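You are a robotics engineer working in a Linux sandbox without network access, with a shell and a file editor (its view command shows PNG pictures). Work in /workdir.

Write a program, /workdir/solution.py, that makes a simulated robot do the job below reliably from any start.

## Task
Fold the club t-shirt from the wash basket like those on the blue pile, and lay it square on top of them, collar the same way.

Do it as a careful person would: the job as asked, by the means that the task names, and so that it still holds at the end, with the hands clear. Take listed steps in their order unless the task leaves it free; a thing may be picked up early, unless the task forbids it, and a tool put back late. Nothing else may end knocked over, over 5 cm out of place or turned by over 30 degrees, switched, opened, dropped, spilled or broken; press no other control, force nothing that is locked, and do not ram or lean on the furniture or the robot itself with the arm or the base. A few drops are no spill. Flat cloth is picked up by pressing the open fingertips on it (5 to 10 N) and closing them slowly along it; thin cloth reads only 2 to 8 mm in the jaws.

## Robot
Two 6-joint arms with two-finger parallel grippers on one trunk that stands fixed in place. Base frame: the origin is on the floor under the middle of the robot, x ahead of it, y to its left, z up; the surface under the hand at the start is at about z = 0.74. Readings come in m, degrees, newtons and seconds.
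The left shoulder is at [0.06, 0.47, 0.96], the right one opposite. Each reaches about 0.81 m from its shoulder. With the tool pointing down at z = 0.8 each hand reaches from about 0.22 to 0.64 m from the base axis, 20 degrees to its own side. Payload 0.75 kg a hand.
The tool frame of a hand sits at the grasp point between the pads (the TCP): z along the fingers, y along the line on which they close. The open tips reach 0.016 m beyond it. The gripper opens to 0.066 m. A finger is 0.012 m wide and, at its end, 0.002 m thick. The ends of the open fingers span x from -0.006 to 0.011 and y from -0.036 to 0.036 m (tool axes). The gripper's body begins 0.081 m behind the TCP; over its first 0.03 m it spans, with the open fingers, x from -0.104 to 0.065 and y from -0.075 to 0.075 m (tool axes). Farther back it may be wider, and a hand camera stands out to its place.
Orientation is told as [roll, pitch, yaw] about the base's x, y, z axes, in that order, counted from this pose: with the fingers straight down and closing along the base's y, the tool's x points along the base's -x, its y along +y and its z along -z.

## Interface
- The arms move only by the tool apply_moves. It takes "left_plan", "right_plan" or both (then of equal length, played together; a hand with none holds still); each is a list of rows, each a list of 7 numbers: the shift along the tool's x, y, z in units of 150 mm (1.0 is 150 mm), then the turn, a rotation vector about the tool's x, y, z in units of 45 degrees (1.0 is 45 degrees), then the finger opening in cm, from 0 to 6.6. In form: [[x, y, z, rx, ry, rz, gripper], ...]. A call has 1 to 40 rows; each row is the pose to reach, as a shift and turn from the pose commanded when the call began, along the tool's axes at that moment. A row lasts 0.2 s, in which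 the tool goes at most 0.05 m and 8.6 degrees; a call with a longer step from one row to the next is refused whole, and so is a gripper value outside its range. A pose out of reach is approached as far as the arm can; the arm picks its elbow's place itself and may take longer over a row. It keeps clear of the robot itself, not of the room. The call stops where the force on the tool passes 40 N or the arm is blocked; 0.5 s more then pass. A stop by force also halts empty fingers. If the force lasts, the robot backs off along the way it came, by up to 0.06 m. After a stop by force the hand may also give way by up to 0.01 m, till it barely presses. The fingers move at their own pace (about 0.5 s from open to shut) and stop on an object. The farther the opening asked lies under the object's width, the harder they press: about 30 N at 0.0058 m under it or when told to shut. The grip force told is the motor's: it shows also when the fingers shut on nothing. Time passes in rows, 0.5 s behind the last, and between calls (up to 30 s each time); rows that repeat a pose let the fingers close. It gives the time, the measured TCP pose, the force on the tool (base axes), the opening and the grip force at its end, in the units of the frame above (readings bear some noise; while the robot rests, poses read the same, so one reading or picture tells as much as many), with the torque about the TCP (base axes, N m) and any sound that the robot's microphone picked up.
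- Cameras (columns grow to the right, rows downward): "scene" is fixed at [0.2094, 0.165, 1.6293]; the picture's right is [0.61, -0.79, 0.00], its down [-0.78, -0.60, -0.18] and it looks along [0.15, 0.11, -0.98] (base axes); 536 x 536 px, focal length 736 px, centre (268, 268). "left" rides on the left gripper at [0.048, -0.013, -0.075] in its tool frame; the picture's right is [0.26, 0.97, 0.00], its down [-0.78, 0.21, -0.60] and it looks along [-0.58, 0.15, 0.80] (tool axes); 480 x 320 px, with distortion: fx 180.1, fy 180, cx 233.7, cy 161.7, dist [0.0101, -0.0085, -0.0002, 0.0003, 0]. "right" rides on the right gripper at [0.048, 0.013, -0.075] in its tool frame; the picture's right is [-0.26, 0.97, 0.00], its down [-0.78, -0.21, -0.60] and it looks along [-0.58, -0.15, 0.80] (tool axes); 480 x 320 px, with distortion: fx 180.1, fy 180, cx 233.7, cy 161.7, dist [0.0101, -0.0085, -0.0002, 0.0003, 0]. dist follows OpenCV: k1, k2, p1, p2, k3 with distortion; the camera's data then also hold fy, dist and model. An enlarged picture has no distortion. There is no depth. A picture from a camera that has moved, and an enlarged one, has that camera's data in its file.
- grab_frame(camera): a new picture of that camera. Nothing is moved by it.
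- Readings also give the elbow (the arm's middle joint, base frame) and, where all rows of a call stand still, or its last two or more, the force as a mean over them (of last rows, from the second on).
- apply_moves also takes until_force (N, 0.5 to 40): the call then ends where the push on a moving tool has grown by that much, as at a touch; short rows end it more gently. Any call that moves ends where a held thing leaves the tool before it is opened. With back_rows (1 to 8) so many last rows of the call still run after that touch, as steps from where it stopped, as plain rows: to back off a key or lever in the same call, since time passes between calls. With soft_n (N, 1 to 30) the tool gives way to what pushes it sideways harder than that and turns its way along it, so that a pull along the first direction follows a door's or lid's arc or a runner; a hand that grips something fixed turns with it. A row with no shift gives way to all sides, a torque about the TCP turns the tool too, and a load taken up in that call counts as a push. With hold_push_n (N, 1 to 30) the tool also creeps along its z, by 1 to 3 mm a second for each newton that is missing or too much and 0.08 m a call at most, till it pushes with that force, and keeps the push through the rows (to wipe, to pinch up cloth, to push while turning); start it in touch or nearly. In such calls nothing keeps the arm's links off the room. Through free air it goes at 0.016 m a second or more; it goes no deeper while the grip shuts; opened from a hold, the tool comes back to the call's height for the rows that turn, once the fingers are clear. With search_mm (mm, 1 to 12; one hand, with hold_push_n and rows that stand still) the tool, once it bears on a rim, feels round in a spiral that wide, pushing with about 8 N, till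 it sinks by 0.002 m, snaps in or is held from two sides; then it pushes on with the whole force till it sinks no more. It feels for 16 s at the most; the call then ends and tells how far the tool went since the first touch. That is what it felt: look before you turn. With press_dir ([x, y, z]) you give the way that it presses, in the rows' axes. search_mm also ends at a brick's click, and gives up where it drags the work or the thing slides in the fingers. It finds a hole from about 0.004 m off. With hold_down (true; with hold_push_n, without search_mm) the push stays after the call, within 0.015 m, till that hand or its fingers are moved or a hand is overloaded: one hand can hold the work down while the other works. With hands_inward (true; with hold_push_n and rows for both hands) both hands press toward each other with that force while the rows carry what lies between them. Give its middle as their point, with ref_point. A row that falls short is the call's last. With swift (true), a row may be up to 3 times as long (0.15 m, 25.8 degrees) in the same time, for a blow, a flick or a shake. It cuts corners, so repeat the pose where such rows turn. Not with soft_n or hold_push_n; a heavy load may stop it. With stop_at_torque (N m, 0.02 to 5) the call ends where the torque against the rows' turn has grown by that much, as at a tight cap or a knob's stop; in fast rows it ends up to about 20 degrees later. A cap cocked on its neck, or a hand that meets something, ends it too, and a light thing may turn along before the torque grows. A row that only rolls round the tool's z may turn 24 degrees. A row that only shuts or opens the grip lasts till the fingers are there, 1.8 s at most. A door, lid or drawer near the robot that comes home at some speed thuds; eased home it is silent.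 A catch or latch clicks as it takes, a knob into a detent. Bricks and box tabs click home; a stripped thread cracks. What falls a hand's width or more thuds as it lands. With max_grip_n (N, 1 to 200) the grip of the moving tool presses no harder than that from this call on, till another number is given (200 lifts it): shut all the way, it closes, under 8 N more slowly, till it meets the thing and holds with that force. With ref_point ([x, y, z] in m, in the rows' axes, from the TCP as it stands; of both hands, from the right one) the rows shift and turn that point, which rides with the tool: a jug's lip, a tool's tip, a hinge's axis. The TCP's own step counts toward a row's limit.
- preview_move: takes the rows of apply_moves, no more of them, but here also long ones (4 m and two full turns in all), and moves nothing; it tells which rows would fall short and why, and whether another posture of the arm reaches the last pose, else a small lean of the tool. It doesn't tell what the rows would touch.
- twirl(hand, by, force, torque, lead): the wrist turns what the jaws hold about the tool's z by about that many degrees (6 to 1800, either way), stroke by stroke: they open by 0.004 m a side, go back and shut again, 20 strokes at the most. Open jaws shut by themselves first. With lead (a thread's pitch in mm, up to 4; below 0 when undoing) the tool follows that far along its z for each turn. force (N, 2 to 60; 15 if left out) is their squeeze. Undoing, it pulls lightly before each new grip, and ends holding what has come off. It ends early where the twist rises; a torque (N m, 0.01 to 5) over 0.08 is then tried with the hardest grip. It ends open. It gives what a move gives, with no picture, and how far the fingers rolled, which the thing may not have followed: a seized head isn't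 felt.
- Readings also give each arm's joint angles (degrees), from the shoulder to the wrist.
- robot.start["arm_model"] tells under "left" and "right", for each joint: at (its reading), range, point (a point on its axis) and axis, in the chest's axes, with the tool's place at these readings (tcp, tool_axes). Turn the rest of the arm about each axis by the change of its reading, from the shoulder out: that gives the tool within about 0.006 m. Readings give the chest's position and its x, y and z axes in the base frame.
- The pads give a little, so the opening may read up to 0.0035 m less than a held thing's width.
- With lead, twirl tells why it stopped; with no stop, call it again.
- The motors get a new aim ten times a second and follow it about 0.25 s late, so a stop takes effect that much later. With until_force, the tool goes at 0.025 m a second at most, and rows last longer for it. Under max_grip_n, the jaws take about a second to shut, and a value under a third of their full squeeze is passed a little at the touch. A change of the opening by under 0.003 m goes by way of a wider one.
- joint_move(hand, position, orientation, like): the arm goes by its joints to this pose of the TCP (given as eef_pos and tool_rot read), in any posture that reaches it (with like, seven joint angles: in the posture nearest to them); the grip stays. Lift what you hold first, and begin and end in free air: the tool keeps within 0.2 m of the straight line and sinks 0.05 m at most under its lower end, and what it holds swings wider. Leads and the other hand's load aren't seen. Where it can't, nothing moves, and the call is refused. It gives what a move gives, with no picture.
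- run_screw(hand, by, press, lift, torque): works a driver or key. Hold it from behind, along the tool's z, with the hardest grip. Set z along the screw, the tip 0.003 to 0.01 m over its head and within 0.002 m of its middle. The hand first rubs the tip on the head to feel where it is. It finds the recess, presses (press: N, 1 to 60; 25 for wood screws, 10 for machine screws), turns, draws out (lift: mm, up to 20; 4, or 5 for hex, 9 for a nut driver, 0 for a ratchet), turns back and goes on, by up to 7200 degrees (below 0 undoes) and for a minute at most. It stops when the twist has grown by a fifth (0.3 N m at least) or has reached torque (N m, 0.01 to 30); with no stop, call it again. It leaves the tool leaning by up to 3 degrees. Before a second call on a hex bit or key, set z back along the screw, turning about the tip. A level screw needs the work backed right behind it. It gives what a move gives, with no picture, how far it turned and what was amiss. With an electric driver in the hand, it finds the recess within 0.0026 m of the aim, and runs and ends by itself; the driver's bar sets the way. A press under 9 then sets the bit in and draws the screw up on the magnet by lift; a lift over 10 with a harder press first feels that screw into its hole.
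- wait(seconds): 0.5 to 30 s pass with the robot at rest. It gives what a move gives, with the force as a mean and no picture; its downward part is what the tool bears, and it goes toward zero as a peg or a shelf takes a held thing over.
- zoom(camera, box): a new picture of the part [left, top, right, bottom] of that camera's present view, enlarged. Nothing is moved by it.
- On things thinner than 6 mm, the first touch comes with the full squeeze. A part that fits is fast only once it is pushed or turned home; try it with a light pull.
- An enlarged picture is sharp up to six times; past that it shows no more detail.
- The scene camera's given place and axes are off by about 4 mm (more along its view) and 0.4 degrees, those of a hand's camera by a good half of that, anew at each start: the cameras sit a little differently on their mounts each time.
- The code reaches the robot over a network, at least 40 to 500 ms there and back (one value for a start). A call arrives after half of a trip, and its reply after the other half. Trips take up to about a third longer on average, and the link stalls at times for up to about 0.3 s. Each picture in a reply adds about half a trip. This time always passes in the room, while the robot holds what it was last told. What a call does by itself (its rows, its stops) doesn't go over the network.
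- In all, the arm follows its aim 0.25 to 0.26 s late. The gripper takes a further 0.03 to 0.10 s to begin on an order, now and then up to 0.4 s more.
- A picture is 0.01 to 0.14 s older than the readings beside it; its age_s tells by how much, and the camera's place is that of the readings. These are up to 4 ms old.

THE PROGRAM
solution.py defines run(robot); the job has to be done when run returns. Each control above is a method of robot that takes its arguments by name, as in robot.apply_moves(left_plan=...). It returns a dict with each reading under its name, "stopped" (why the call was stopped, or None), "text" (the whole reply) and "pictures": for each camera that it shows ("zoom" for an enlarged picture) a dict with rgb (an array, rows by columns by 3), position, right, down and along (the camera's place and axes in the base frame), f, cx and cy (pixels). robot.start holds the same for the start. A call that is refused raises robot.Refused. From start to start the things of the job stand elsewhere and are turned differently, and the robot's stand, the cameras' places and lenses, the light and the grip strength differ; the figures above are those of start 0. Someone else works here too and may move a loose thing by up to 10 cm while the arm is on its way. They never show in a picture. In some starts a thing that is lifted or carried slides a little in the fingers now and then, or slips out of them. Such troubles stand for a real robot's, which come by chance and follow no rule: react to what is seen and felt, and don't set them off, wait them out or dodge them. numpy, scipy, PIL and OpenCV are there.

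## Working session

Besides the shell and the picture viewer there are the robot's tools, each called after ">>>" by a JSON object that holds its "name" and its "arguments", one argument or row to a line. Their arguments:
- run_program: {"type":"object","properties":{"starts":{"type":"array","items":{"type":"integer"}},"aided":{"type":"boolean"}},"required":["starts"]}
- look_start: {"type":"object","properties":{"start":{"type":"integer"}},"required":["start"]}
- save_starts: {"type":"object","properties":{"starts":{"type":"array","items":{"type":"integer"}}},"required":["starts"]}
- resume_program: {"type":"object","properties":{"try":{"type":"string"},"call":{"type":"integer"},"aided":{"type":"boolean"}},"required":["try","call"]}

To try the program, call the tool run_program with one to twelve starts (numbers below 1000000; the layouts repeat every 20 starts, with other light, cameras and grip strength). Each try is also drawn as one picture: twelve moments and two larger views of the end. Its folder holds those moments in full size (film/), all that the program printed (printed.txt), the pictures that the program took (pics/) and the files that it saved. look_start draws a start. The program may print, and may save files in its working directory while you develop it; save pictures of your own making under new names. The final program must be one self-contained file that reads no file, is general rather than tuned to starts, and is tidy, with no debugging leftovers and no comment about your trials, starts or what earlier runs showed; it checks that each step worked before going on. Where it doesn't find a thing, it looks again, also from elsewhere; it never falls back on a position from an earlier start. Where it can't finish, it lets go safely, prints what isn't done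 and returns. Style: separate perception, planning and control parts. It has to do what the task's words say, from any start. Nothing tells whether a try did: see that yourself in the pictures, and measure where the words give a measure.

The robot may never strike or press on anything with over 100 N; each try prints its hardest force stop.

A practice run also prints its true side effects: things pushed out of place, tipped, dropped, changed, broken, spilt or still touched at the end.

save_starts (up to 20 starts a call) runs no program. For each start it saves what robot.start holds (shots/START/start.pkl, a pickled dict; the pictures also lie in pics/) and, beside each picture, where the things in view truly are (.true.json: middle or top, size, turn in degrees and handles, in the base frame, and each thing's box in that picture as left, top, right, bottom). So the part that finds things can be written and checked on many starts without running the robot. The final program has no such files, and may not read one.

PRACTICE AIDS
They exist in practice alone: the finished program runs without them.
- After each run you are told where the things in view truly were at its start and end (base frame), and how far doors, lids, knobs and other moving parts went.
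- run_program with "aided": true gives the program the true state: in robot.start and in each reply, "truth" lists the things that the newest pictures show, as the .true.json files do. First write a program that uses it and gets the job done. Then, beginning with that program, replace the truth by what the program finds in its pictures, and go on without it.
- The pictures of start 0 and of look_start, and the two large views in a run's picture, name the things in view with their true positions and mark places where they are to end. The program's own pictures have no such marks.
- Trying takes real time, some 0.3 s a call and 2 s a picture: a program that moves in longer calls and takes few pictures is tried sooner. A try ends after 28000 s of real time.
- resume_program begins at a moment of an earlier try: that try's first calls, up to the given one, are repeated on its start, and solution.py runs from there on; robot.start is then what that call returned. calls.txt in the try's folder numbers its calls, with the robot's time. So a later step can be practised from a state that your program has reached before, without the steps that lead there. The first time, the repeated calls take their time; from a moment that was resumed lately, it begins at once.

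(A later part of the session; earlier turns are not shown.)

```bash
cd /workdir && cat src/a_geometry.py src/d_control.py src/z_debug.py
```

```text
"""Fold the t-shirt from the wash basket and lay it on the pile.

The basket is slid aside and the shirt is drawn out, spread face up, folded in
thirds and in half with both hands, and dragged onto the pile; the basket goes
back to its place. The file has five parts: geometry, perception, planning,
control and the job itself.
"""
from typing import NamedTuple

import cv2
import numpy as np
from scipy import ndimage
from scipy.optimize import least_squares
from scipy.spatial import cKDTree
from scipy.spatial.transform import Rotation

# =============================================================================
# Geometry (metres and degrees; heights count from the table top)
# =============================================================================

TABLE_Z = 0.74
UP = np.array([0.0, 0.0, 1.0])
TOOL_DOWN = np.diag([-1.0, 1.0, -1.0])


class Setback(Exception):
    """A step did not work out; the job looks again and carries on from there."""


def length(v):
    return np.linalg.norm(v, axis=-1)


def unit(v):
    v = np.asarray(v, float)
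    return v / np.maximum(length(v), 1e-9)[..., None]


def heading(degrees):
    return np.array([np.cos(np.radians(degrees)), np.sin(np.radians(degrees))])


def bearing(v):
    return float(np.degrees(np.arctan2(v[1], v[0])))


def wrap(degrees, period=360):
    return (degrees + period / 2) % period - period / 2


def at(xy, height):
    return np.array([xy[0], xy[1], TABLE_Z + height])


def turn(axis, degrees):
    return cv2.Rodrigues(unit(axis) * np.radians(degrees))[0]


def pointing(yaw, tilt=0.0):
    """Tool axes with the fingers leaning toward `yaw` and closing square to it."""
    return turn(UP, yaw) @ turn([0, -1, 0], tilt) @ TOOL_DOWN


def angle_between(a, b):
    return np.degrees(np.arccos(np.clip((np.sum(a * b) - 1) / 2, -1, 1)))


class Place(NamedTuple):
    """A point on the table with a direction: own x along it, own y to its left."""
    xy: np.ndarray
    yaw: float

    @property
    def axes(self):
        return np.array([heading(self.yaw), heading(self.yaw + 90)])

    def to_table(self, points):
        return self.xy + np.asarray(points) @ self.axes

    def to_own(self, points):
        return (np.asarray(points) - self.xy) @ self.axes.T

    def mirror(self, points):
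        return self.to_table(self.to_own(points) * [1, -1])

    def shifted(self, x, y=0.0):
        return Place(self.to_table([x, y]), self.yaw)
# =============================================================================
# Control
# =============================================================================


class Arm:
    """One arm's last readings and the pose it was last told."""

    def __init__(self, hand, reply):
        self.hand, self.kinematics = hand, Kinematics(hand)
        self.read(reply)
        self.told = Pose(self.p + 0.006 * UP, TOOL_DOWN, OPEN)
        self.table_offset = 0.002

    def read(self, reply):
        self.p = np.array(reply[f'{self.hand}_eef_pos'])
        turned = Rotation.from_euler('xyz', reply[f'{self.hand}_tool_rot'], degrees=True)
        self.axes = turned.as_matrix() @ TOOL_DOWN
        self.gap = reply[f'{self.hand}_finger_gap']
        self.force = np.array(reply[f'{self.hand}_ft_force'])

    @property
    def lag(self):
        return self.p - self.told.p

    @property
    def holding(self):
        return self.told.opening == SHUT and self.gap > 0.0007

    def row(self, pose):
        shift = self.told.axes.T @ (pose.p - self.told.p) / 0.15
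        swing = Rotation.from_matrix(self.told.axes.T @ pose.axes).as_rotvec(degrees=True) / 45
        return [float(value) for value in (*shift, *swing, pose.opening)]

    def raised(self, height, xy=(0, 0)):
        return Pose(self.told.p + [*xy, height])


class Hands:
    """Moves the arms, takes the pictures, and checks each grip."""

    def __init__(self, robot):
        self.robot = robot
        self.left, self.right = Arm('left', robot.start), Arm('right', robot.start)
        self.arms = self.left, self.right

    @property
    def span(self):
        return length((self.left.p - self.right.p)[:2])

    def play(self, paths, swift=False):
        """Run one pose a row for each arm. A call that ends early is a setback."""
        count = max(len(path) for path in paths.values())
        paths = {arm: path + path[-1:] * (count - len(path)) for arm, path in paths.items()}
        for first in range(0, count, 40):
            chunks = {arm: path[first:first + 40] for arm, path in paths.items()}
            plans = {f'{arm.hand}_plan': [arm.row(pose) for pose in chunk] for arm, chunk in chunks.items()}
            t0 = _time.time()  #DBG
            try:
                reply = self.robot.apply_moves(swift=swift, **plans)
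            except self.robot.Refused as refusal:
                raise Setback(f'a move was refused: {refusal}') from refusal
            trouble = reply['stopped'] or 'out of reach' in reply['text'] and 'a pose was out of reach'
            for arm in self.arms:
                arm.read(reply)
            for arm, chunk in chunks.items():
                opening = SHUT if arm.gap < 0.012 else min(100 * arm.gap, OPEN)
                arm.told = Pose(arm.p, arm.axes, opening) if trouble else chunk[-1]
                log(f"  {reply['clock']:.1f} {arm.hand[0]} {chunk[-1].p} e{((arm.p - chunk[-1].p) * 1000).round().astype(int)} F{arm.force.round().astype(int)} tilt {np.degrees(np.arccos(-arm.told.axes[2, 2].clip(-1, 1))):.0f} gap {arm.gap * 1000:.1f} q{np.delete(reply[arm.hand + '_joint angles'], 2).round().astype(int)} t{_time.time() - t0:.0f}")  #DBG
            _dbg['clock'] = reply['clock']; _dbg['calls'] = _dbg.get('calls', 0) + 1  #DBG
            if trouble: log('TEXT', [l for l in reply['text'].splitlines() if not l.startswith(('left_', 'right_', 'chest', 'clock', 'truth'))])  #DBG
            if reply['stopped'] or trouble and any(length(arm.p - chunk[-1].p) > 0.025 for arm, chunk in chunks.items()):
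                raise Setback(trouble)

    def move(self, goals, step=0.04):
        """Go in straight lines through the goals, of which each arm has the same number."""
        paths = {arm: [arm.told] for arm in goals}
        for leg in zip(*goals.values()):
            count = 1
            while True:
                lines = {arm: arm.kinematics.line(paths[arm][-1], goal, count)
                         for arm, goal in zip(goals, leg)}
                excess = max(coarseness(paths[arm][-1:] + lines[arm], step, 8.0) for arm in goals)
                if excess <= 1:
                    break
                if count > 60:
                    raise OutOfReach('no smooth way leads there')
                count = max(count + 1, int(count * excess))
            for arm in goals:
                paths[arm] += lines[arm]
        self.play({arm: path[1:] for arm, path in paths.items()})

    def move_both(self, pairs, step=0.04):
        self.move(dict(zip(self.arms, zip(*pairs))), step)

    def travel(self, goals):
        """Take empty hands quickly through free air, drawn in on the way where need be."""
        paths = {}
        for arm, goal in goals.items():
            kinematics = arm.kinematics
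            goal = goal._replace(axes=kinematics.lean(goal.p, goal.axes))
            if coarseness([arm.told, goal], 0.002, 0.5) < 1 and goal.opening == arm.told.opening:
                continue
            path = kinematics.sweep(arm.told, goal, 0.10, 18)
            floor = min(arm.told.p[2], goal.p[2], TABLE_Z + 0.16) - 0.015
            if any(pose.p[2] < floor or not kinematics.clear(*pose[:2]) for pose in path[:-1]):
                q = kinematics.joints(*path[len(path) // 2][:2])
                via = kinematics.pose((q[0], -5, 95, 0, 90, q[5]), goal.opening)
                path = kinematics.sweep(arm.told, via, 0.10, 18) + kinematics.sweep(via, goal, 0.10, 18)
            paths[arm] = path
        if paths:
            self.play(paths, swift=True)

    def view(self, camera, box=None):
        reply = self.robot.grab_frame(camera=camera) if box is None else self.robot.zoom(camera=camera, box=box)
        picture = reply['pictures'][camera if box is None else 'zoom']
        note_truth(reply)  #DBG
        if camera == 'scene':
            return View(picture)
        return View(picture, camera, getattr(self, camera).told.opening)

    def hover(self, spots, above):
        """Bring each hand to that height over its spot, coming down last so that it lags little."""
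        self.travel({arm: spot._replace(p=spot.p + (above + 0.07) * UP) for arm, spot in spots.items()})
        self.move({arm: [spot._replace(p=spot.p + above * UP)] for arm, spot in spots.items()})

    def press(self, points):
        """Lower the hovering hands onto the points until the fingertips bear lightly on what is there."""
        sag = {arm: arm.lag[2] for arm in points}

        def over(arm, height):
            return Pose(points[arm] - [*arm.lag[:2], sag[arm]] + height * UP)

        self.move({arm: [over(arm, arm.p[2] - p[2]), over(arm, 0.016)] for arm, p in points.items()}, 0.03)
        free = {arm: arm.force[2] for arm in points}
        self.move({arm: [over(arm, arm.table_offset - 0.002)] for arm in points}, 0.012)
        for _ in range(8):
            light = [arm for arm in points if arm.force[2] - free[arm] < 3.5]
            if not light:
                break
            self.move({arm: [arm.raised(-0.0028)] for arm in light})
        else:
            raise Setback('the fingers met nothing')
        hard = {arm: arm.force[2] - free[arm] - 6 for arm in points if arm.force[2] - free[arm] > 9}
        if hard:
            self.move({arm: [arm.raised(excess / 2500)] for arm, excess in hard.items()})

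    def pinch(self, grips, cloth):
        """Pinch up cloth at the grips, each corrected by a close look from the hand itself."""
        spots = {}
        for arm, grip in grips.items():
            axes = arm.kinematics.grip_axes(grip)
            spots[arm] = Pose(at(grip.xy, tip_drop(axes, grip.opening)), axes, grip.opening)
        self.hover(spots, 0.035 + cloth.cover.thickness)
        points = {}
        for arm, grip in grips.items():
            shift, misfit = shift_seen(self.view(arm.hand), cloth, grip.xy)
            log('shift', arm.hand, shift, round(float(misfit), 3))  #DBG
            if misfit > 0.2:
                raise Setback('the shirt is not where it was seen')
            points[arm] = spots[arm].p + [*shift, 0]
        self.press(points)
        self.move({arm: [Pose(opening=SHUT)] for arm in grips})
        for arm in grips:
            arm.table_offset = np.clip(arm.p[2] - points[arm][2], -0.006, 0.008)
        if not all(arm.holding for arm in grips):
            raise Setback('a pinch came up empty')
        return [points[arm] - spots[arm].p for arm in grips]

    def release(self, arms, opening=5.0, apart=0.0, onward=(0, 0)):
        """Open the hands, brush the pinched cloth over by moving onward, and lift them off, drawing apart."""
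        away = apart * unit((self.left.told.p - self.right.told.p)[:2])
        self.move({arm: [Pose(opening=opening), arm.raised(0.004, onward),
                         arm.raised(0.12, onward + (away if arm is self.left else -away))] for arm in arms})

    def drag(self, arm, path):
        """Hang what the hand holds at the head of the path and draw it out along the rest."""
        if arm.told.p[2] < TABLE_Z + 0.25:
            self.move({arm: [Pose(at(arm.told.p, 0.25))]}, 0.048)
        self.play({arm: arm.kinematics.sweep(arm.told, path[0], 0.048, 8.3)})
        self.move({arm: path[1:]}, 0.045)
        self.release([arm], 6.0)

    def lay(self, path, step=0.04, opening=5.0, apart=0.03, onward=(0, 0)):
        """Hang what both hands hold at the head of the path and lay it down along the rest."""
        self.move_both(path[:2])
        dbg_shot(self)  #DBG
        self.move_both(path[2:], step)
        dbg_shot(self)  #DBG
        self.release(self.arms, opening, apart, onward)

    def push(self, arm, path):
        """Set the open hand down at the head of the path and run it along just over the table."""
        def aim(pose, above=0.0):
            return pose._replace(p=pose.p + above * UP - np.clip(arm.lag[2], -0.03, 0.004) * UP)

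        self.hover({arm: path[0]}, 0.07)
        free = arm.force[2]
        self.move({arm: [aim(path[0], 0.024)]}, 0.02)
        if arm.force[2] - free > 7:
            raise Setback('the fingers came down on something')
        for pose in path:
            self.move({arm: [aim(pose)]}, 0.025)
        self.move({arm: [arm.raised(0.13)]})

    def shove(self, path):
        """Press the open right hand on a thing at the head of the path and slide it along."""
        arm = self.right
        self.hover({arm: path[0]}, 0.05)
        self.press({arm: path[0].p + 0.006 * UP})
        offset = arm.told.p - path[0].p
        self.move({arm: [pose._replace(p=pose.p + offset) for pose in path[1:]]}, 0.03)
        self.move({arm: [arm.raised(0.11)]})
import time as _time
_dbg = {'file': None, 'n': 0}
np.set_printoptions(precision=3, suppress=True, linewidth=250, legacy='1.25')
def log(*a):
    if _dbg['file'] is None: _dbg['file'] = open('log.txt', 'w')
    print(*a, file=_dbg['file'], flush=True)
def lie_text(l):
    f = lambda g: f'{g(-1):.1f}/{g(1):.1f}'
    return f'sc {l.score:.2f}={l.parts[0]:.2f}-{l.parts[1]:.2f} sp {l.spill:.2f} yaw {l.place.yaw:.0f} up {int(l.face_up)} A {l.cloth.area:.3f}|co {l.collar():.1f} sh {f(l.shoulder)} sl {f(l.sleeve)}|fl {f(l.flank)} he {f(l.hem)}'
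def draw(view, patch, cloth=None, shapes=(), marks=(), text='', h=0.004):
    c, seen = view.top(patch, h)
    im = np.ascontiguousarray((215 * np.clip(c, 0, 1.2) ** 0.8 * (0.45 + 0.55 * seen[..., None])).clip(0, 255).astype(np.uint8)[::-1, ::-1])
    px = lambda p: (int(round(im.shape[1] - 1 - (p[1] - patch.low[1]) / patch.cell)), int(round(im.shape[0] - 1 - (p[0] - patch.low[0]) / patch.cell)))
    if cloth is not None:
        for p in cloth.edge.points: cv2.circle(im, px(p), 0, (0, 255, 0), -1)
    for s in shapes:
        for p in s: cv2.circle(im, px(p), 1, (255, 0, 0), -1)
    for k, p in enumerate(marks): cv2.circle(im, px(p), 4, ((255, 255, 0), (255, 0, 255))[k % 2], 2)
    for k, t in enumerate(text.split('|')):
        cv2.putText(im, t, (2, 11 + 12 * k), 0, 0.38, (255, 255, 255), 3); cv2.putText(im, t, (2, 11 + 12 * k), 0, 0.38, (0, 0, 0), 1)
    return im
def show(name, *a, **k):
    _dbg['n'] += 1
    cv2.imwrite(f"d{_dbg['n']:03d}_{name}.png", draw(*a, **k)[..., ::-1])
WORK = Patch((0.17, -0.52), (0.77, 0.18), 0.0025)
import pickle as _pickle, os as _os, copy as _copy
def note_truth(reply):
    for t in reply.get('truth') or []:
        if t['name'].startswith('blue club'): _dbg['truth'] = t
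def truth_text():
    t = _dbg.get('truth')
    return f"TRUE {t['own_corners']} neck {t['neck']} top {t['top_z']}" if t else ''
def label_truth(im, patch):
    t = _dbg.get('truth')
    if t:
        for n, p in zip(('H0', 'H1', 'S2', 'S3', 'N'), t['own_corners'] + [t['neck']]):
            q = (int(im.shape[1] - 1 - (p[1] - patch.low[1]) / patch.cell), int(im.shape[0] - 1 - (p[0] - patch.low[0]) / patch.cell))
            cv2.circle(im, q, 2, (0, 0, 0), -1); cv2.putText(im, n, (q[0] + 3, q[1] - 2), 0, 0.36, (0, 0, 0), 1)
def show(name, view, patch, *a, **k):
    _dbg['n'] += 1
    im = draw(view, patch, *a, **k)
    if name not in ('close', 'basket', 'pile'): label_truth(im, patch)
    cv2.imwrite(f"d{_dbg['n']:03d}_{name}.png", im[..., ::-1])
def dump(name, view, table):
    d = dict(view.__dict__); d['colour'] = np.float16(d['colour'])
    _pickle.dump(dict(view=d, table=table._asdict(), truth=_dbg.get('truth')), open(f"d{_dbg['n']:03d}_{name}.pkl", 'wb'))
def show_lie(job, lie, move):
    act = move.name.upper() + (f'{move.way:+d}' if move.name == 'side' else '')
    log('LIE', act, lie_text(lie), truth_text())
    show('lie', lie.cloth.view, WORK, None, [lie.outline.points[::2]], [g.xy for g in move.grips], f'|{act} {lie.score:.2f} A {lie.cloth.area:.3f} up {int(lie.face_up)}')
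    dump('lie', lie.cloth.view, job.table)
def show_folded(name, view, f, other=None):
    text = f'|{name} {f.place.xy} {f.place.yaw:.1f}|L {f.long:.3f} W {f.wide:.3f} b {f.bulge:.3f} d {f.dent:.3f}|em {f.emblem}'
    log('FOLDED', text, truth_text() if name != 'pile' else '')
    r = 0.26 if name == 'strip' else 0.182
    show(name, view, Patch(f.place.xy - [r, r * 16 / 13], f.place.xy + [r - 1e-6, r * 16 / 13 - 1e-6], r / 130), f.cloth, [f.ring] + ([other.ring] if other else []), [], text, f.cloth.cover.thickness)
    dump(name, view, _dbg['job'].table)
STOP_BEFORE = @STOP@
MAX_CLOCK = @CLOCK@
RESUME = @RESUME@
def _plain(v):
    if isinstance(v, Place): return ('Place', v.xy, v.yaw)
    if isinstance(v, Table): return ('Table', v._asdict())
    if isinstance(v, Folded): return ('Folded', {k: _plain(x) for k, x in v.__dict__.items() if k != 'cloth'})
    return v
def _unplain(v):
    if isinstance(v, tuple) and v and isinstance(v[0], str):
        if v[0] == 'Place': return Place(*v[1:])
        if v[0] == 'Table': return Table(v[1]['near'], v[1]['left'])
        if v[0] == 'Folded':
            f = Folded.__new__(Folded); f.__dict__.update({k: _unplain(x) for k, x in v[1].items()}); return f
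    return v
def dbg_step(job, step):
    clock = _dbg.get('clock', 0); _dbg['job'] = job
    log(f'STEP {step.__name__} at {clock}')
    st = {k: _plain(v) for k, v in job.__dict__.items() if k not in ('hands', 'plan')}
    _dbg.setdefault('states', []).append((clock, step.__name__, st, [(tuple(a.told), a.table_offset) for a in job.hands.arms]))
    _pickle.dump(_dbg['states'], open('states.pkl', 'wb'))
    return step.__name__ in STOP_BEFORE or clock > MAX_CLOCK
def dbg_shot(hands):
    if RESUME and _dbg['states'][-1][1] in ('stack',):
        for c in ('left', 'right'): hands.robot.grab_frame(camera=c)
def dbg_resume(job):
    if not RESUME: return None
    clock = job.hands.robot.start['clock']
    c, name, st, arms = min(_pickle.load(open(RESUME + '/states.pkl', 'rb')), key=lambda s: abs(s[0] - clock))
    log('resumed', clock, c, name); _dbg['clock'] = clock
    job.__dict__.update({k: _unplain(v) for k, v in st.items()})
    for a, (told, off) in zip(job.hands.arms, arms): a.told, a.table_offset = Pose(*told), off
    if getattr(job, 'pile_home', None) is None: job.pile_home = job.pile.place
    job.plan = Planner(job.hands.left.kinematics, job.hands.right.kinematics, job.table)
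    return getattr(job, name)
```

```bash
cd /workdir && cat src/b_perception.py
```

```text
# =============================================================================
# Perception
# =============================================================================

CLOTH_BLUE = 0.125
TABLE_SIZE = (0.6, 1.2)
BASKET_SIZE = np.array([0.23, 0.25])
BASKET_HEIGHT = 0.06

# Outlines of the two fingers in the right hand's camera, as slopes of rays, by opening in cm.
FINGER_OUTLINES = {
    3.4: np.array([
        [(-2, 0.06), (-0.69, 0.06), (-0.23, -0.19), (-0.18, -0.11), (-0.35, 1), (-2, 1)],
        [(2, -0.34), (0.76, -0.29), (0.12, -0.29), (0.13, -0.20), (0.60, 1), (2, 1)]]),
    6.6: np.array([
        [(-2, 0.42), (-0.88, 0.18), (-0.33, -0.14), (-0.28, -0.08), (-0.46, 1), (-2, 1)],
        [(2, -0.28), (0.92, -0.30), (0.31, -0.31), (0.32, -0.20), (0.98, 1), (2, 1)]]),
}


class Table(NamedTuple):
    """Where the table's edges are."""
    near: float
    left: float

    @property
    def far(self):
        return self.near + TABLE_SIZE[0]

    @property
    def right(self):
        return self.left - TABLE_SIZE[1]


# For each edge: the axis it bounds, and which way along that axis the table lies.
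TABLE_SIDES = {'near': (0, 1), 'left': (1, -1), 'far': (0, -1), 'right': (1, 1)}


class Patch:
    """A rectangle of the table plane in square cells; arrays over it are indexed [x, y]."""

    def __init__(self, low, high, cell):
        self.low, self.cell = np.array(low, float), cell
        ticks = [np.arange(a, b, cell) for a, b in zip(low, high)]
        self.xy = np.stack(np.meshgrid(*ticks, indexing='ij'), -1)

    @classmethod
    def around(cls, xy, radius, cell):
        return cls(xy - radius, xy + radius + cell / 2, cell)

    def sample(self, image, xy, beyond=0.0):
        index = np.moveaxis((np.atleast_2d(xy) - self.low) / self.cell, -1, 0)
        return ndimage.map_coordinates(np.asarray(image, np.float32), index, order=1, cval=beyond)

    def disc(self, radius):
        size = 2 * round(radius / self.cell) + 1
        return cv2.getStructuringElement(cv2.MORPH_ELLIPSE, (size, size))

    def morph(self, mask, operation, radius):
        return cv2.morphologyEx(mask.astype(np.uint8), operation, self.disc(radius)) > 0

    def blur(self, image, sigma):
        return cv2.GaussianBlur(np.asarray(image, np.float32), (0, 0), sigma / self.cell)


def blueness(colour):
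    return (colour[..., 2] - colour[..., 0]) / (colour[..., 2] + colour[..., 0] + 0.2)


def redness(colour):
    return (colour[..., 0] - colour[..., 1]) / (colour[..., 0] + colour[..., 1] + 0.2)


class View:
    """A picture and its camera. Colours are scaled so that the bare table is white."""

    def __init__(self, picture, hand=None, opening=None):
        self.position = np.array(picture['position'], float)
        self.axes = np.column_stack([picture[k] for k in ('right', 'down', 'along')])
        self.focal = np.array([picture['f'], picture.get('fy', picture['f'])])
        self.centre = np.array([picture['cx'], picture['cy']]) - 0.5
        self.radial = np.array(picture.get('dist', (0, 0))[:2])
        rgb = np.asarray(picture['rgb'], np.float32)
        self.free = self._past_fingers(rgb.shape[:2], hand, opening)
        plain = rgb[(self.free > 0) & (rgb[..., 2] < 1.15 * rgb[..., 0] + 5)]
        if len(plain) < 200:
            raise Setback('a camera is covered')
        self.colour = rgb / plain[plain[:, 2] >= np.percentile(plain[:, 2], 80)].mean(0)
        self.correction = np.eye(3)

    def _past_fingers(self, shape, hand, opening):
        free = np.full(shape, 255, np.uint8)
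        if hand is None:
            return free
        (narrow, inner), (wide, outer) = FINGER_OUTLINES.items()
        outlines = inner + (outer - inner) * (opening - narrow) / (wide - narrow)
        for outline in outlines * [1 if hand == 'right' else -1, 1]:
            cv2.fillPoly(free, [np.int32(self.centre + self.focal * outline)], 0)
        return cv2.erode(free, np.ones((round(0.11 * self.focal[0]),) * 2, np.uint8))

    def pixels(self, xy, height=0.0):
        points = np.concatenate([xy, np.full(xy.shape[:-1] + (1,), TABLE_Z + height)], -1)
        rays = (points - self.position) @ (self.correction @ self.axes)
        slopes = rays[..., :2] / np.maximum(rays[..., 2:], 1e-3)
        square = np.minimum(np.sum(slopes ** 2, -1, keepdims=True), 3.5)
        slopes = slopes * (1 + square * (self.radial[0] + square * self.radial[1]))
        return np.clip(self.centre + self.focal * slopes, -9999, 9999).astype(np.float32)

    def top(self, patch, height=0.0):
        """The patch as seen from above at that height: its colours, and where it is in sight."""
        pixels = self.pixels(patch.xy, height)
        colour = cv2.remap(self.colour, pixels, None, cv2.INTER_LINEAR,
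                           borderMode=cv2.BORDER_REPLICATE)
        return colour, cv2.remap(self.free, pixels, None, cv2.INTER_LINEAR) == 255

    def box_around(self, xy):
        """A box of the picture's own shape that holds these table points with room to spare."""
        pixels, frame = self.pixels(xy), np.array(self.free.shape[::-1])
        size = frame * min(1, np.max((np.ptp(pixels, axis=0) + 24) / frame))
        low = np.clip((pixels.min(0) + pixels.max(0) - size) / 2, 0, frame - size)
        return [int(value) for value in (*low, *(low + size))]


def edge_points(view, side, low, high):
    """Points along the table's edge on that side, sought between `low` and `high`."""
    axis, inward = TABLE_SIDES[side]
    corners = np.array([[0.1, -1.3], [0.95, 0.6]])
    corners[:, axis] = low, high
    patch = Patch(*corners, 0.004)
    colour, seen = view.top(patch)
    blue = blueness(colour) > 1.5 * CLOTH_BLUE
    seen &= ~np.roll(blue, -10 * inward, axis) if side == 'right' else ~blue
    light = patch.blur(colour[..., 0], 0.004)
    step = inward * (np.roll(light, -2, axis) - np.roll(light, 2, axis))
    step *= patch.morph(seen, cv2.MORPH_ERODE, 0.016) & (np.roll(light, -4 * inward, axis) > 0.55)
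    step, xy = np.moveaxis(step, axis, 0)[4:-4], np.moveaxis(patch.xy, axis, 0)[4:-4]
    rows, columns = np.indices(step.shape)
    lines = []
    for slope in np.arange(-0.16, 0.161, 0.008):
        sheared = rows + np.round(slope * (columns - columns.mean())).astype(int)
        votes = np.clip(step[sheared % len(step), columns], 0, 0.25).sum(1)
        lines.append((votes.max(), sheared[votes.argmax()]))
    line = max(lines, key=lambda entry: entry[0])[1]
    band = np.clip(line + np.arange(-3, 4)[:, None], 0, len(step) - 1), columns[:7]
    strength = step[band].max(0)
    weight = np.maximum(step[band] - 0.5 * strength, 0)[..., None] + 1e-9
    points = ((weight * xy[band]).sum(0) / weight.sum(0))[strength > 0.12]
    return points if len(points) >= 18 else points[:0]


def find_table(view):
    """The near and left edges of the table in the fixed camera's view."""
    near, left = edge_points(view, 'near', 0.05, 0.45), edge_points(view, 'left', -0.2, 0.7)
    if not len(near) or not len(left):
        raise Setback("the table's edges are not in sight")
    return Table(near=np.median(near[:, 0]), left=np.median(left[:, 1]))


def register(view, table, basket):
    """Turn a hand camera's axes so that the table's edges run true."""
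    edges = {}
    for side in TABLE_SIDES:
        points = edge_points(view, side, getattr(table, side) - 0.15, getattr(table, side) + 0.15)
        if side == 'far':
            points = points[length(points - basket.xy) > 0.25]
        if len(points) > (60 if side == 'right' else 0):
            edges[side] = np.array([at(xy, 0) for xy in points]) - view.position
    if len(edges.get('near', ())) < 40 or len(edges) < 2:
        raise Setback("the table's edges are not in sight")
    if any(len(edges.get(end, ())) > 30 for end in ('left', 'right')):
        edges.pop('far', None)

    def levels(rotation, side):
        rays = edges[side] @ cv2.Rodrigues(rotation)[0].T
        axis = TABLE_SIDES[side][0]
        return view.position[axis] + rays[:, axis] * (TABLE_Z - view.position[2]) / rays[:, 2]

    def misfit(rotation):
        parts = [0.03 * rotation]
        for side in edges:
            level = levels(rotation, side)
            parts.append(level - (level.mean() if side == 'far' else getattr(table, side)))
        return np.concatenate(parts)

    rotation = least_squares(misfit, np.zeros(3), loss='soft_l1', f_scale=0.002).x
    rotation = least_squares(misfit, rotation, loss='cauchy', f_scale=0.004).x
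    view.correction = cv2.Rodrigues(rotation)[0]
    log('register', np.degrees(rotation).round(1), {s: (len(edges[s]), round(float(np.median(levels(rotation, s))), 3), round(float(np.std(levels(rotation, s))), 3)) for s in edges})  #DBG
    return view


def basket_rim():
    """Points along the middle of the basket's rim, in the basket's own axes."""
    radius = 0.028
    core = BASKET_SIZE / 2 - radius
    outer = np.array([heading(a) for a in range(0, 360, 4)])
    outer /= np.abs(outer / (core + radius)).max(1, keepdims=True)
    inner = np.clip(outer, -core, core)
    return inner + radius * unit(outer - inner)


def find_basket(view, near_xy, within=0.13):
    """The basket's place from its bright rim. Its own x points away from the robot."""
    patch = Patch.around(np.asarray(near_xy), within + 0.171, 0.003)
    colour, seen = view.top(patch, BASKET_HEIGHT)
    light = patch.blur(colour[..., 1] + colour[..., 2], 0.002) / 2
    ridge = cv2.morphologyEx(light, cv2.MORPH_TOPHAT, patch.disc(0.012))
    ridge = np.minimum(ridge / 0.1, 1) * seen * (light > 0.55) * (blueness(colour) < CLOTH_BLUE)
    ridge, rim, fits = patch.blur(ridge, 0.002), basket_rim(), []
    for yaw in range(-46, 47, 2):
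        stamp = np.zeros((115, 115), np.float32)
        cells = np.round(Place(np.zeros(2), yaw).to_table(rim) / patch.cell).astype(int) + 57
        stamp[tuple(cells.T)] = 1 / len(rim)
        scores = cv2.matchTemplate(ridge, stamp, cv2.TM_CCORR)
        i, j = np.unravel_index(scores.argmax(), scores.shape)
        fits.append((scores[i, j], Place(patch.xy[i + 57, j + 57], yaw)))
    score, place = max(fits, key=lambda fit: fit[0])
    log('basket', round(float(score), 2), place)  #DBG
    return place if score > 0.25 else None


class Outline(NamedTuple):
    """Points along the edge of a shape, with the directions that point out of it."""
    points: np.ndarray
    normals: np.ndarray

    @classmethod
    def of_polygon(cls, corners, spacing=0.008):
        """The corners go round anticlockwise."""
        ring = np.vstack([corners, corners[:1]])
        run = np.concatenate([[0], np.cumsum(length(np.diff(ring, axis=0)))])
        marks = np.linspace(0, run[-1], round(run[-1] / spacing), endpoint=False)
        points = np.column_stack([np.interp(marks, run, column) for column in ring.T])
        along = unit(np.roll(points, -1, 0) - np.roll(points, 1, 0))
        return cls(points, along[:, ::-1] * [1, -1])

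    def part(self, keep):
        return Outline(self.points[keep], self.normals[keep])

    def placed(self, place):
        return Outline(place.to_table(self.points), self.normals @ place.axes)

    def mirrored(self, line, where=True):
        flip = np.reshape(where, (-1, 1))
        return Outline(np.where(flip, line.mirror(self.points), self.points),
                       np.where(flip, Place(np.zeros(2), line.yaw).mirror(self.normals), self.normals))


# The cut of the shirt. Its own origin is the neck, and x runs from the hem to the collar.
HALF_SHIRT = np.array([
    (0.0, 0.0), (0.003, 0.03), (0.013, 0.051), (-0.002, 0.066), (-0.029, 0.135), (-0.058, 0.19),
    (-0.097, 0.244), (-0.182, 0.196), (-0.171, 0.158), (-0.37, 0.154), (-0.422, 0.159)])
SHIRT_CORNERS = np.vstack([HALF_SHIRT, HALF_SHIRT[:0:-1] * [1, -1]])
SHIRT = Outline.of_polygon(SHIRT_CORNERS)
HEM_X, HEM_Y = HALF_SHIRT[-1]
CUFF = HALF_SHIRT[6]
COLLAR_X = HALF_SHIRT[:, 0].max()
EMBLEM = np.array([-0.098, 0.0])


def folded_outline(long, wide):
    """The outline of a shirt folded to that size, collar showing."""
    top = HALF_SHIRT[:7]
    shoulder = (np.interp(wide / 2, top[:, 1], top[:, 0]), wide / 2)
    half = np.vstack([top[top[:, 1] < wide / 2], shoulder, (COLLAR_X - long, wide / 2)])
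    return Outline.of_polygon(np.vstack([half, half[:0:-1] * [1, -1]]))


class Cover:
    """Where cloth, bare table and the red of the emblem show on a patch.

    For a thing of some thickness the cloth is its footprint.
    """

    def __init__(self, view, patch, thickness):
        self.patch, self.thickness = patch, thickness
        self.cloth = np.ones(patch.xy.shape[:2], bool)
        self.bare = ~self.cloth
        for height in (0.004, thickness):
            colour, self.seen = view.top(patch, height)
            self.dye = np.clip(blueness(colour) / (2 * CLOTH_BLUE), 0, 1)
            self.red = patch.morph(self.seen & (redness(colour) > 0.25), cv2.MORPH_OPEN, 0.003)
            dyed = patch.morph(self.seen & (self.dye > 0.5), cv2.MORPH_OPEN, 0.003) | self.red
            printed = patch.morph(self.red, cv2.MORPH_DILATE, 0.04)
            dyed |= printed & patch.morph(dyed, cv2.MORPH_CLOSE, 0.03)
            dyed = ndimage.binary_fill_holes(dyed)
            self.dark = patch.morph(~dyed & (colour[..., 0] < 0.3), cv2.MORPH_OPEN, 0.006)
            self.cloth &= dyed
            self.bare |= self.seen & ~dyed


class Edge:
    """The seen edge of a piece of cloth, onto which outlines can be fitted."""

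    def __init__(self, points, normals):
        self.points, self.normals = points, normals
        self._tree = cKDTree(np.hstack([points, 0.02 * normals]))

    def gaps(self, outline):
        """How far each point of the outline is from a like-facing bit of edge, and from which."""
        return self._tree.query(np.hstack([outline.points, 0.02 * outline.normals]))

    def agreement(self, outline, tolerance=0.01):
        return np.exp(-0.5 * (self.gaps(outline)[0] / tolerance) ** 2)

    def snap(self, outline, place, reaches=(0.025, 0.02, 0.015, 0.012, 0.012, 0.012)):
        """The place near the given one at which the outline lies best on the edge."""
        for reach in reaches:
            placed = outline.placed(place)
            gaps, nearest = self.gaps(placed)
            weight = 1 / (1 + (gaps / reach) ** 2) ** 2
            points, normals = placed.points, self.normals[nearest]
            pivot = weight @ points / weight.sum()
            swing = np.sum((points - pivot) * normals[:, ::-1] * [1, -1], 1)
            design = np.column_stack([normals, swing / 0.1])
            errors = np.sum((self.points[nearest] - points) * normals, 1)
            step = np.linalg.solve(design.T * weight @ design + 0.2 * np.eye(3),
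                                   design.T * weight @ errors)
            motion = Place(pivot + step[:2], np.degrees(step[2] / 0.1))
            place = Place(motion.to_table(place.xy - pivot), wrap(place.yaw + motion.yaw))
        return place

    def candidates(self, outline, count=30):
        """Places at which much of the outline runs along the edge."""
        ballot, found = Patch.around(self.points.mean(0), 0.5, 0.01), []
        size = len(ballot.xy)
        for yaw in range(-180, 180, 5):
            turned = outline.placed(Place(np.zeros(2), yaw))
            own, seen = np.nonzero(turned.normals @ self.normals.T > 0.95)
            origins = self.points[seen] - turned.points[own]
            cells = np.round((origins - ballot.low) / ballot.cell).astype(int)
            cells = cells[((cells >= 0) & (cells < size)).all(1)]
            votes = np.bincount(cells @ [size, 1], minlength=size * size).reshape(size, size)
            votes = ballot.blur(votes, 0.011)
            for _ in range(2):
                i, j = np.unravel_index(votes.argmax(), votes.shape)
                found.append((votes[i, j], Place(ballot.xy[i, j], yaw)))
                votes[max(i - 4, 0):i + 5, max(j - 4, 0):j + 5] = 0
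        found.sort(key=lambda entry: -entry[0])
        return [self.snap(outline, place) for _, place in found[:count]]


class Cloth:
    """One piece of cloth as it lies on the table."""

    def __init__(self, cover, mask):
        self.cover, patch = cover, cover.patch
        self.cells = patch.xy[mask]
        self.centre = self.cells.mean(0)
        self.area = len(self.cells) * patch.cell ** 2
        print_cells = patch.xy[cover.red & mask]
        self.emblem_area = len(print_cells) * patch.cell ** 2
        self.emblem = print_cells.mean(0) if self.emblem_area > 3e-4 else None
        rings = cv2.findContours(mask.astype(np.uint8), cv2.RETR_EXTERNAL, cv2.CHAIN_APPROX_NONE)[0]
        ring = patch.low + patch.cell * max(rings, key=len)[:, 0, ::-1]
        edge = Outline.of_polygon(ndimage.gaussian_filter1d(ring, 1.2, axis=0, mode='wrap'), 0.004)
        edge = Outline(edge.points + edge.normals * patch.cell / 2, edge.normals)
        in_sight = patch.sample(cover.bare | mask, edge.points + 0.006 * edge.normals) > 0.5
        self.hidden_edge = 0.004 * np.sum(~in_sight)
        self.edge = Edge(*(edge.part(in_sight) if in_sight.sum() > 20 else edge))
        self._distances = patch.cell * cv2.distanceTransform(np.uint8(~mask), cv2.DIST_L2, 5)

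    def distance(self, xy):
        return self.cover.patch.sample(self._distances, xy, beyond=1.0)

    def creases(self):
        """Long straight stretches of the edge that run along the table; the cloth is on their left."""
        hull = cv2.convexHull(self.edge.points.astype(np.float32))
        corners = cv2.approxPolyDP(hull, 0.018, True)[:, 0]
        for start, end in zip(corners, np.roll(corners, -1, 0)):
            if abs(end[1] - start[1]) > 0.22:
                stretch = np.linspace([0, 0], [length(end - start), 0], 40)
                line = self.edge.snap(Outline(stretch, np.tile([0, -1], (40, 1))),
                                      Place(start, bearing(end - start)))
                if 0.004 * np.sum(np.abs(line.to_own(self.edge.points)[:, 1]) < 0.012) > 0.27:
                    yield line

    def tip(self, direction, near=None, within=0.07):
        """The point of the edge that stands out farthest that way, if need be near a given point."""
        points = self.edge.points
        if near is not None:
            distance = length(points - near)
            points = points[distance <= max(within, distance.min())]
        return points[np.argmax(points @ direction)]

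    def corners(self, direction):
        """The corners of the cloth, sharp ones that stand out that way first."""
        def merit(tip):
            fullness = np.sum(length(self.cells - tip) < 0.045) * (self.cover.patch.cell / 0.045) ** 2 / np.pi
            return tip @ direction - 2.5 * max(fullness - 0.3, 0)

        corners = []
        for tip in sorted((self.tip(heading(a)) for a in range(0, 360, 15)), key=merit, reverse=True):
            if all(length(tip - other) > 0.05 for other in corners):
                corners.append(tip)
        return corners

    def inward(self, tip):
        """The direction from a tip into the cloth behind it."""
        return unit(self.cells[length(self.cells - tip) < 0.06].mean(0) - tip)

    def behind(self, tip):
        """Where to pinch to get hold of a tip."""
        return tip + 0.025 * self.inward(tip)


def find_cloths(view, table, thickness, besides=None):
    """The pieces of cloth on the table, the largest first, leaving out the folded `besides`."""
    patch = Patch((table.near - 0.08, table.right + 0.03), (table.far + 0.04, table.left + 0.08), 0.002)
    cover = Cover(view, patch, thickness)
    wanted = cover.cloth if besides is None else cover.cloth & ~besides.holds(patch.xy, 0.012)
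    labels, _ = ndimage.label(wanted)
    areas = np.bincount(labels.ravel())[1:] * patch.cell ** 2
    return [Cloth(cover, labels == k + 1) for k in np.argsort(-areas) if areas[k] > 0.009]


def shift_seen(view, cloth, xy):
    """Where a close view has the cloth round a point, less where the map has it; and the misfit."""
    close = Cover(view, Patch.around(xy, 0.1, 0.002), cloth.cover.thickness)
    weight = np.exp(-0.5 * (length(close.patch.xy - xy) / 0.045) ** 2) * (close.seen & ~close.dark)
    weight = np.float32(weight / max(weight.sum(), 1))
    wide = Patch.around(xy, 0.13, 0.002)
    mapped = wide.blur(cloth.cover.patch.sample(cloth.cover.dye, wide.xy), 0.002)
    dye = close.patch.blur(close.dye, 0.003)
    misfit = (cv2.matchTemplate(mapped ** 2, weight, cv2.TM_CCORR) + np.sum(weight * dye ** 2)
              - 2 * cv2.matchTemplate(mapped, weight * dye, cv2.TM_CCORR))
    shifts = -Patch.around(np.zeros(2), 0.03, 0.002).xy
    best = np.unravel_index(np.argmin(misfit + 15 * length(shifts) ** 2), misfit.shape)
    show('close', view, Patch.around(xy, 0.1, 0.001), None, [cloth.edge.points + shifts[best]], [xy, xy + shifts[best]], f'{shifts[best]} {misfit[best]:.3f}', cloth.cover.thickness)  #DBG
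    return shifts[best], misfit[best]


def depth_in_shirt(own_points):
    ring = SHIRT_CORNERS.astype(np.float32)
    return np.array([cv2.pointPolygonTest(ring, tuple(p), True) for p in np.atleast_2d(own_points).tolist()])


class Lie:
    """A reading of the cloth as the flat shirt, with what is beyond a crease folded over or under."""

    def __init__(self, cloth, place, crease):
        if crease.to_own(place.to_table([HEM_X / 3, 0]))[1] < 0:
            place = Place(crease.mirror(place.xy), wrap(2 * crease.yaw - place.yaw))
        self.cloth, self.place, self.crease = cloth, place, crease
        flat = SHIRT.placed(place)
        self.beyond = crease.to_own(flat.points)[:, 1] < 0
        outline = flat.mirrored(crease, self.beyond)
        self.agreement = cloth.edge.agreement(outline, 0.012)
        cut = Outline(cloth.edge.points, cloth.edge.normals).part(crease.to_own(cloth.edge.points)[:, 1] > 0.02)
        explained = Edge(*outline).agreement(cut, 0.013).mean()
        missing = np.clip(cloth.distance(outline.points) / 0.04 - 0.25, 0, 1).mean()
        cells = cloth.cells[::197]
        self.spill = np.mean(np.maximum(depth_in_shirt(place.to_own(cells)),
                                        depth_in_shirt(place.to_own(crease.mirror(cells)))) < -0.015)
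        self.face_up = cloth.emblem is not None and length(cloth.emblem - self.where(EMBLEM)) < 0.045
        self.score = explained - missing - self.spill - 0.03 * heading(place.yaw)[1]
        if cloth.emblem_area > 1e-3:
            self.score += 0.1 if self.face_up else -0.2
        self.outline, self.parts = outline, (explained, missing)  #DBG

    def where(self, own, place=None):
        """Where a point of the shirt lies."""
        xy = (place or self.place).to_table(own)
        return xy if self.crease.to_own(xy)[1] > 0 else self.crease.mirror(xy)

    def _is_free(self, own, margin):
        """Whether the part on the other side of the crease leaves this point of the shirt alone."""
        return depth_in_shirt(self.place.to_own(self.crease.mirror(self.place.to_table(own))))[0] < -margin

    def _corner(self, own, inner, within):
        """Where to pinch the corner of the cloth that stands for this corner of the shirt."""
        xy = self.where(own)
        tip = self.cloth.tip(unit(xy - self.where(inner)), xy, within + 0.015)
        return self.cloth.behind(tip) if length(tip - xy) < within else None

    def hem_corner(self, side):
        own = np.array([HEM_X, side * HEM_Y])
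        if self._is_free(own, 0.0) or self.crease.to_own(self.where(own))[1] < 0.06:
            return self._corner(own, own + [0.05, -0.03 * side], 0.075)
        return None

    def free_cuff(self, side):
        own = CUFF * [1, side]
        if self._is_free(own, 0.0) and self.crease.to_own(self.where(own))[1] > 0.04:
            return self._corner(own, own - [0, 0.04 * side], 0.04)
        return None

    def free_shoulder(self, side):
        own = np.array([-0.042, 0.115 * side])
        if not self._is_free(own, 0.008):
            return None
        xy = self.where(own, self.top)
        rim = self.cloth.edge.points[length(self.cloth.edge.points - self.where(own + [0.03, 0])).argmin()]
        inward = self.cloth.inward(rim)
        return xy + (0.021 - (xy - rim) @ inward) * inward if length(rim - xy) < 0.06 else None

    def folded(self, side):
        """What share of that side's edge lies close by the crease or beyond it."""
        points = self.place.to_table(SHIRT.points[SHIRT.points[:, 1] * side > 0.1])
        return np.mean(self.crease.to_own(points)[:, 1] < 0.03)

    def _fitted(self, keep, reach):
        keep = keep & ~self.beyond
        return self.cloth.edge.snap(SHIRT.part(keep), self.place, (reach,) * 4) if keep.sum() > 15 else self.place

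    @property
    def top(self):
        """The shirt's place as its collar and shoulders have it."""
        x, y = SHIRT.points.T
        return self._fitted((x > -0.06) & (np.abs(y) < 0.17), 0.01)

    def bottom(self, side):
        """The shirt's place as the hem corner of that side has it."""
        x, y = SHIRT.points.T
        return self._fitted((x < -0.28) & (y * side > 0), 0.015)

    def shows(self, x_range, y_range):
        """How well the stretch of the shirt's edge within these own coordinates is seen."""
        x, y = SHIRT.points.T
        keep = (min(x_range) <= x) & (x <= max(x_range)) & (min(y_range) <= y) & (y <= max(y_range))
        return self.agreement[keep].mean()

    def collar(self):
        return self.shows((-0.02, 0.02), (-0.06, 0.06))

    def shoulder(self, side):
        return self.shows((-0.06, 0.02), (0.055 * side, 0.15 * side))

    def sleeve(self, side):
        return self.shows((-0.19, 0), (0.16 * side, 0.3 * side))

    def flank(self, side):
        return self.shows((-0.41, -0.25), (0.14 * side, 0.2 * side))

    def hem(self, side):
        return self.shows((-0.45, -0.418), (0, 0.155 * side))


def read_lie(cloth):
    """The best reading of the cloth, with no crease or with one along a straight edge."""
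    nowhere = Place(cloth.centre - [0, 2], 0.0)
    lies = [Lie(cloth, place, nowhere) for place in cloth.edge.candidates(SHIRT)]
    for crease in cloth.creases():
        crease = crease.shifted(0, -0.004)
        cut = Outline(cloth.edge.points, cloth.edge.normals).part(crease.to_own(cloth.edge.points)[:, 1] > 0.02)
        unfolded = Edge(*np.hstack([cut, cut.mirrored(crease)]))
        lies += [Lie(cloth, place, crease) for place in unfolded.candidates(SHIRT, 60)]
    return max(lies, key=lambda lie: lie.score)


class Folded:
    """A shirt that is folded to a rectangle: its middle, its size, and how neat it is."""

    def __init__(self, cloth, yaw=None):
        self.cloth = cloth
        sides = cv2.minAreaRect(cloth.cells[::7].astype(np.float32))[1]
        if yaw is not None:
            sides = np.ptp(Place(cloth.centre, yaw).to_own(cloth.edge.points), axis=0)
        outline = folded_outline(max(sides), min(min(sides) - 0.01, 0.3))
        places = [p for p in cloth.edge.candidates(outline) if yaw is None or abs(wrap(p.yaw - yaw)) < 45]
        place = max(places, key=lambda p: cloth.edge.agreement(outline.placed(p)).mean(),
                    default=Place(cloth.centre, yaw))
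        for _ in range(2):
            self._measure(place)
            outline = folded_outline(self.long, min(self.wide, 0.3))
            place = cloth.edge.snap(outline, self.neck, reaches=(0.03,) * 4)
        self._measure(place)
        ring = self.neck.to_table(outline.points).astype(np.float32)
        depths = [cv2.pointPolygonTest(ring, tuple(p), True) for p in cloth.edge.points.tolist()]
        self.bulge, self.dent = -min(depths), max(depths)
        self.emblem = None if cloth.emblem is None else self.neck.to_own(cloth.emblem) - EMBLEM
        self.ring = ring  #DBG

    def _measure(self, place):
        points = place.to_own(self.cloth.edge.points)
        normals = self.cloth.edge.normals @ place.axes.T

        def side(direction):
            facing = normals @ direction
            return np.median(points[facing >= min(0.85, facing.max())] @ direction)

        top, bottom = points[:, 0].max(), -side([-1, 0])
        left, right = side([0, 1]), -side([0, -1])
        self.long, self.wide = max(top - bottom, 0.1), max(left - right, 0.05)
        self.place = place.shifted((top + bottom) / 2, (left + right) / 2)
        self.neck = self.place.shifted(self.long / 2 - COLLAR_X)

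    def holds(self, xy, margin=0.0):
        half = np.array([self.long, self.wide]) / 2 + margin
        return (np.abs(self.place.to_own(xy)) <= half).all(-1)
```

```bash
cd /workdir && ls data/src_048 && sed -n '/def waiting_place/,$p' data/src_048/c_planning.py && sed -n '/def see_packet/,$p' data/src_048/e_job.py
```

```text
a_geometry.py
b_perception.py
c_planning.py
d_control.py
e_job.py
z_debug.py
    def waiting_place(self, pile):
        """Where the folded shirt is out of the basket's way."""
        return Place(np.array([self.table.near + 0.18, max(pile.place.xy[1] + 0.25, -0.45)]),
                     pile.place.yaw)

    def launch_place(self, pile, packet):
        """In line with the pile beyond its collar, or as near to that as the hand can reach."""
        ideal = pile.place.shifted((pile.long + packet.long) / 2 + 0.018)
        for aside in np.arange(0, 0.12, 0.005):
            place = Place(ideal.xy + [0, aside], ideal.yaw - 100 * aside)
            if self.right.radius(place.to_table([-0.03, 0])) < 0.7:
                return place
        raise OutOfReach('there is no room behind the pile')

    def shove_path(self, places):
        """Poses of the open right hand that take a thing under its fingertips through the places."""
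        options = []
        for first in range(-180, 180, 10):
            try:
                axes = [self.right.level(at(p.xy, 0.02), first + p.yaw - places[0].yaw) for p in places]
            except OutOfReach:
                continue
            rolls = [self.right.joints(at(p.xy, 0.02), a)[5] for p, a in zip(places, axes)]
            if np.abs(np.diff(rolls)).max() < 150:
                options.append((sum(1 + a[2, 2] for a in axes) + 1e-4 * np.abs(rolls).max(), axes))
        if not options:
            raise OutOfReach('the folded shirt is out of reach')
        axes = min(options, key=lambda option: option[0])[1]
        return [Pose(at(p.xy, tip_drop(a, OPEN)), a, OPEN) for p, a in zip(places, axes)]

    @staticmethod
    def stack_grip(packet):
        return Grip(packet.place.to_table([0.035 - packet.long / 2, 0]), packet.place.yaw - 90, 4.5, 30)

    def stack_path(self, packet, pile, axes):
        """Draw the folded shirt by its fold edge over the pile's collar and down on its far end."""
        start = pile.place.to_own(self.stack_grip(packet).xy)
        end = 0.028 - packet.long / 2
        swing = -0.25 * start[1]
        stops = [(start[0] - 0.012, 0.5 * start[1], 0.102, 1), (0.097, 0.6 * swing, 0.114, 1),
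                 (0.017, swing, 0.122, 1), (end + 0.048, 0.6 * swing, 0.117, 0.5),
                 (end, 0.2 * swing, 0.094, 0.25), (end, 0.2 * swing, 0.076, 0.25)]
        axes = turn(UP, pile.place.yaw - packet.place.yaw) @ axes
        poses = []
        for x, y, height, rising in stops:
            xy = pile.place.to_table([x, y])
            sag = rising * (0.062 * self.right.radius(xy) - 0.008)
            poses.append(Pose(at(xy, height + sag), axes))
        return poses
    def see_packet(self):
        packet = Folded(self.see_shirt(PACKET), self.packet_yaw)
        show_folded('packet', packet.cloth.view, packet)  #DBG
        self.packet_yaw = packet.place.yaw
        return packet

    def shove(self, places, behind=0.0):
        self.hands.shove(self.plan.shove_path([place.shifted(-behind) for place in places]))
        self.shirt_xy, self.packet_yaw = places[-1]

    def turn_packet(self):
        packet, goal = self.see_packet(), self.plan.waiting_place(self.pile)
        if packet.emblem is None:
            return self.spread
        self.shove([packet.place, Place(np.array([0.43, (packet.place.xy[1] + goal.xy[1]) / 2]),
                                        (packet.place.yaw + goal.yaw) / 2), goal])
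        return self.return_basket

    def return_basket(self):
        self.see_basket()
        if length(self.basket.xy - self.basket_home.xy) < 0.025 and abs(self.basket.yaw - self.basket_home.yaw) < 12:
            self.basket_away = False
            return self.launch
        self.slide_basket(self.basket_home)
        return self.return_basket

    def launch(self):
        self.see_pile()
        packet = self.see_packet()
        goal = self.plan.launch_place(self.pile, packet)
        self.shove([packet.place, Place(np.array([goal.xy[0], packet.place.xy[1]]), goal.yaw), goal], 0.03)
        return self.stack

    def stack(self):
        hands, arm = self.hands, self.hands.right
        packet = self.see_packet()
        shift, = hands.pinch({arm: self.plan.stack_grip(packet)}, packet.cloth)
        path = self.plan.stack_path(packet, self.pile, arm.told.axes)
        hands.move({arm: [pose._replace(p=pose.p + shift) for pose in path]})
        hands.release([arm], 5.5)
        return self.check

    def check(self):
        view = self.look(self.pile.place.xy)
        closer = self.enlarged(view, self.pile.place.to_table([[x, y] for x in (-.16, .16) for y in (-.14, .14)]))
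        top = Folded(find_cloths(closer, self.table, 0.056)[0], self.pile.place.yaw)
        show_folded('top', closer, top, self.pile)  #DBG


def run(robot):
    Job(robot).run()
```

```bash
cd /workdir && ls runs/050_start164 runs/050_start164/film runs/052_start164 && cat runs/050_start164/calls.txt | sed -n '75,110p' && grep -n "STEP\|FOLDED" runs/050_start164/log.txt | cut -c1-330
```

```text
runs/050_start164:
calls.txt
d001_strip.pkl
d001_strip.png
d002_close.png
d003_close.png
d004_packet.pkl
d004_packet.png
film
film.png
log.txt
pics
printed.txt
solution.py
states.pkl

runs/050_start164/film:
00_0s.png
01_10s.png
02_29s.png
03_42s.png
04_53s.png
05_73s.png
06_87s.png
07_108s.png
08_120s.png
09_137s.png
10_164s.png
11_176s.png

runs/052_start164:
calls.txt
d001_pile.pkl
d001_pile.png
d002_pile.pkl
d002_pile.png
film
film.png
log.txt
pics
printed.txt
solution.py
states.pkl
75 121.9 s apply_moves
76 127.5 s apply_moves
77 130.8 s apply_moves
78 136.9 s apply_moves
79 138.7 s apply_moves
80 141.4 s apply_moves
81 141.5 s grab_frame
82 141.9 s zoom
83 145.4 s apply_moves
84 146.6 s apply_moves
85 146.7 s grab_frame
86 146.9 s grab_frame
87 148.0 s apply_moves
88 149.1 s apply_moves
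89 149.9 s apply_moves
90 155.5 s apply_moves
91 157.0 s apply_moves
92 159.2 s apply_moves
93 161.3 s apply_moves
94 163.9 s apply_moves
95 164.1 s grab_frame
96 164.4 s zoom
97 167.1 s apply_moves
98 168.2 s apply_moves
99 169.2 s apply_moves
100 170.2 s apply_moves
101 174.7 s apply_moves
102 175.9 s apply_moves
2:STEP halve at 138.7
6:FOLDED |strip [ 0.4   -0.147] -103.5|L 0.429 W 0.161 b 0.009 d 0.015|em [-0.002  0.014] TRUE [[0.434, 0.068, 0.742], [0.429, 0.065, 0.748], [0.412, -0.289, 0.746], [0.299, -0.248, 0.741]] neck [0.362, -0.341, 0.742] top 0.764
26:STEP stage_packet at 161.3
30:FOLDED |packet [ 0.435 -0.054] -99.6|L 0.232 W 0.171 b 0.014 d 0.008|em [-0.004  0.014] TRUE [[0.438, 0.046, 0.742], [0.417, 0.042, 0.741], [0.478, -0.093, 0.745], [0.365, -0.058, 0.741]] neck [0.433, -0.152, 0.742] top 0.783
37:STEP fetch_pile at 175.9
```

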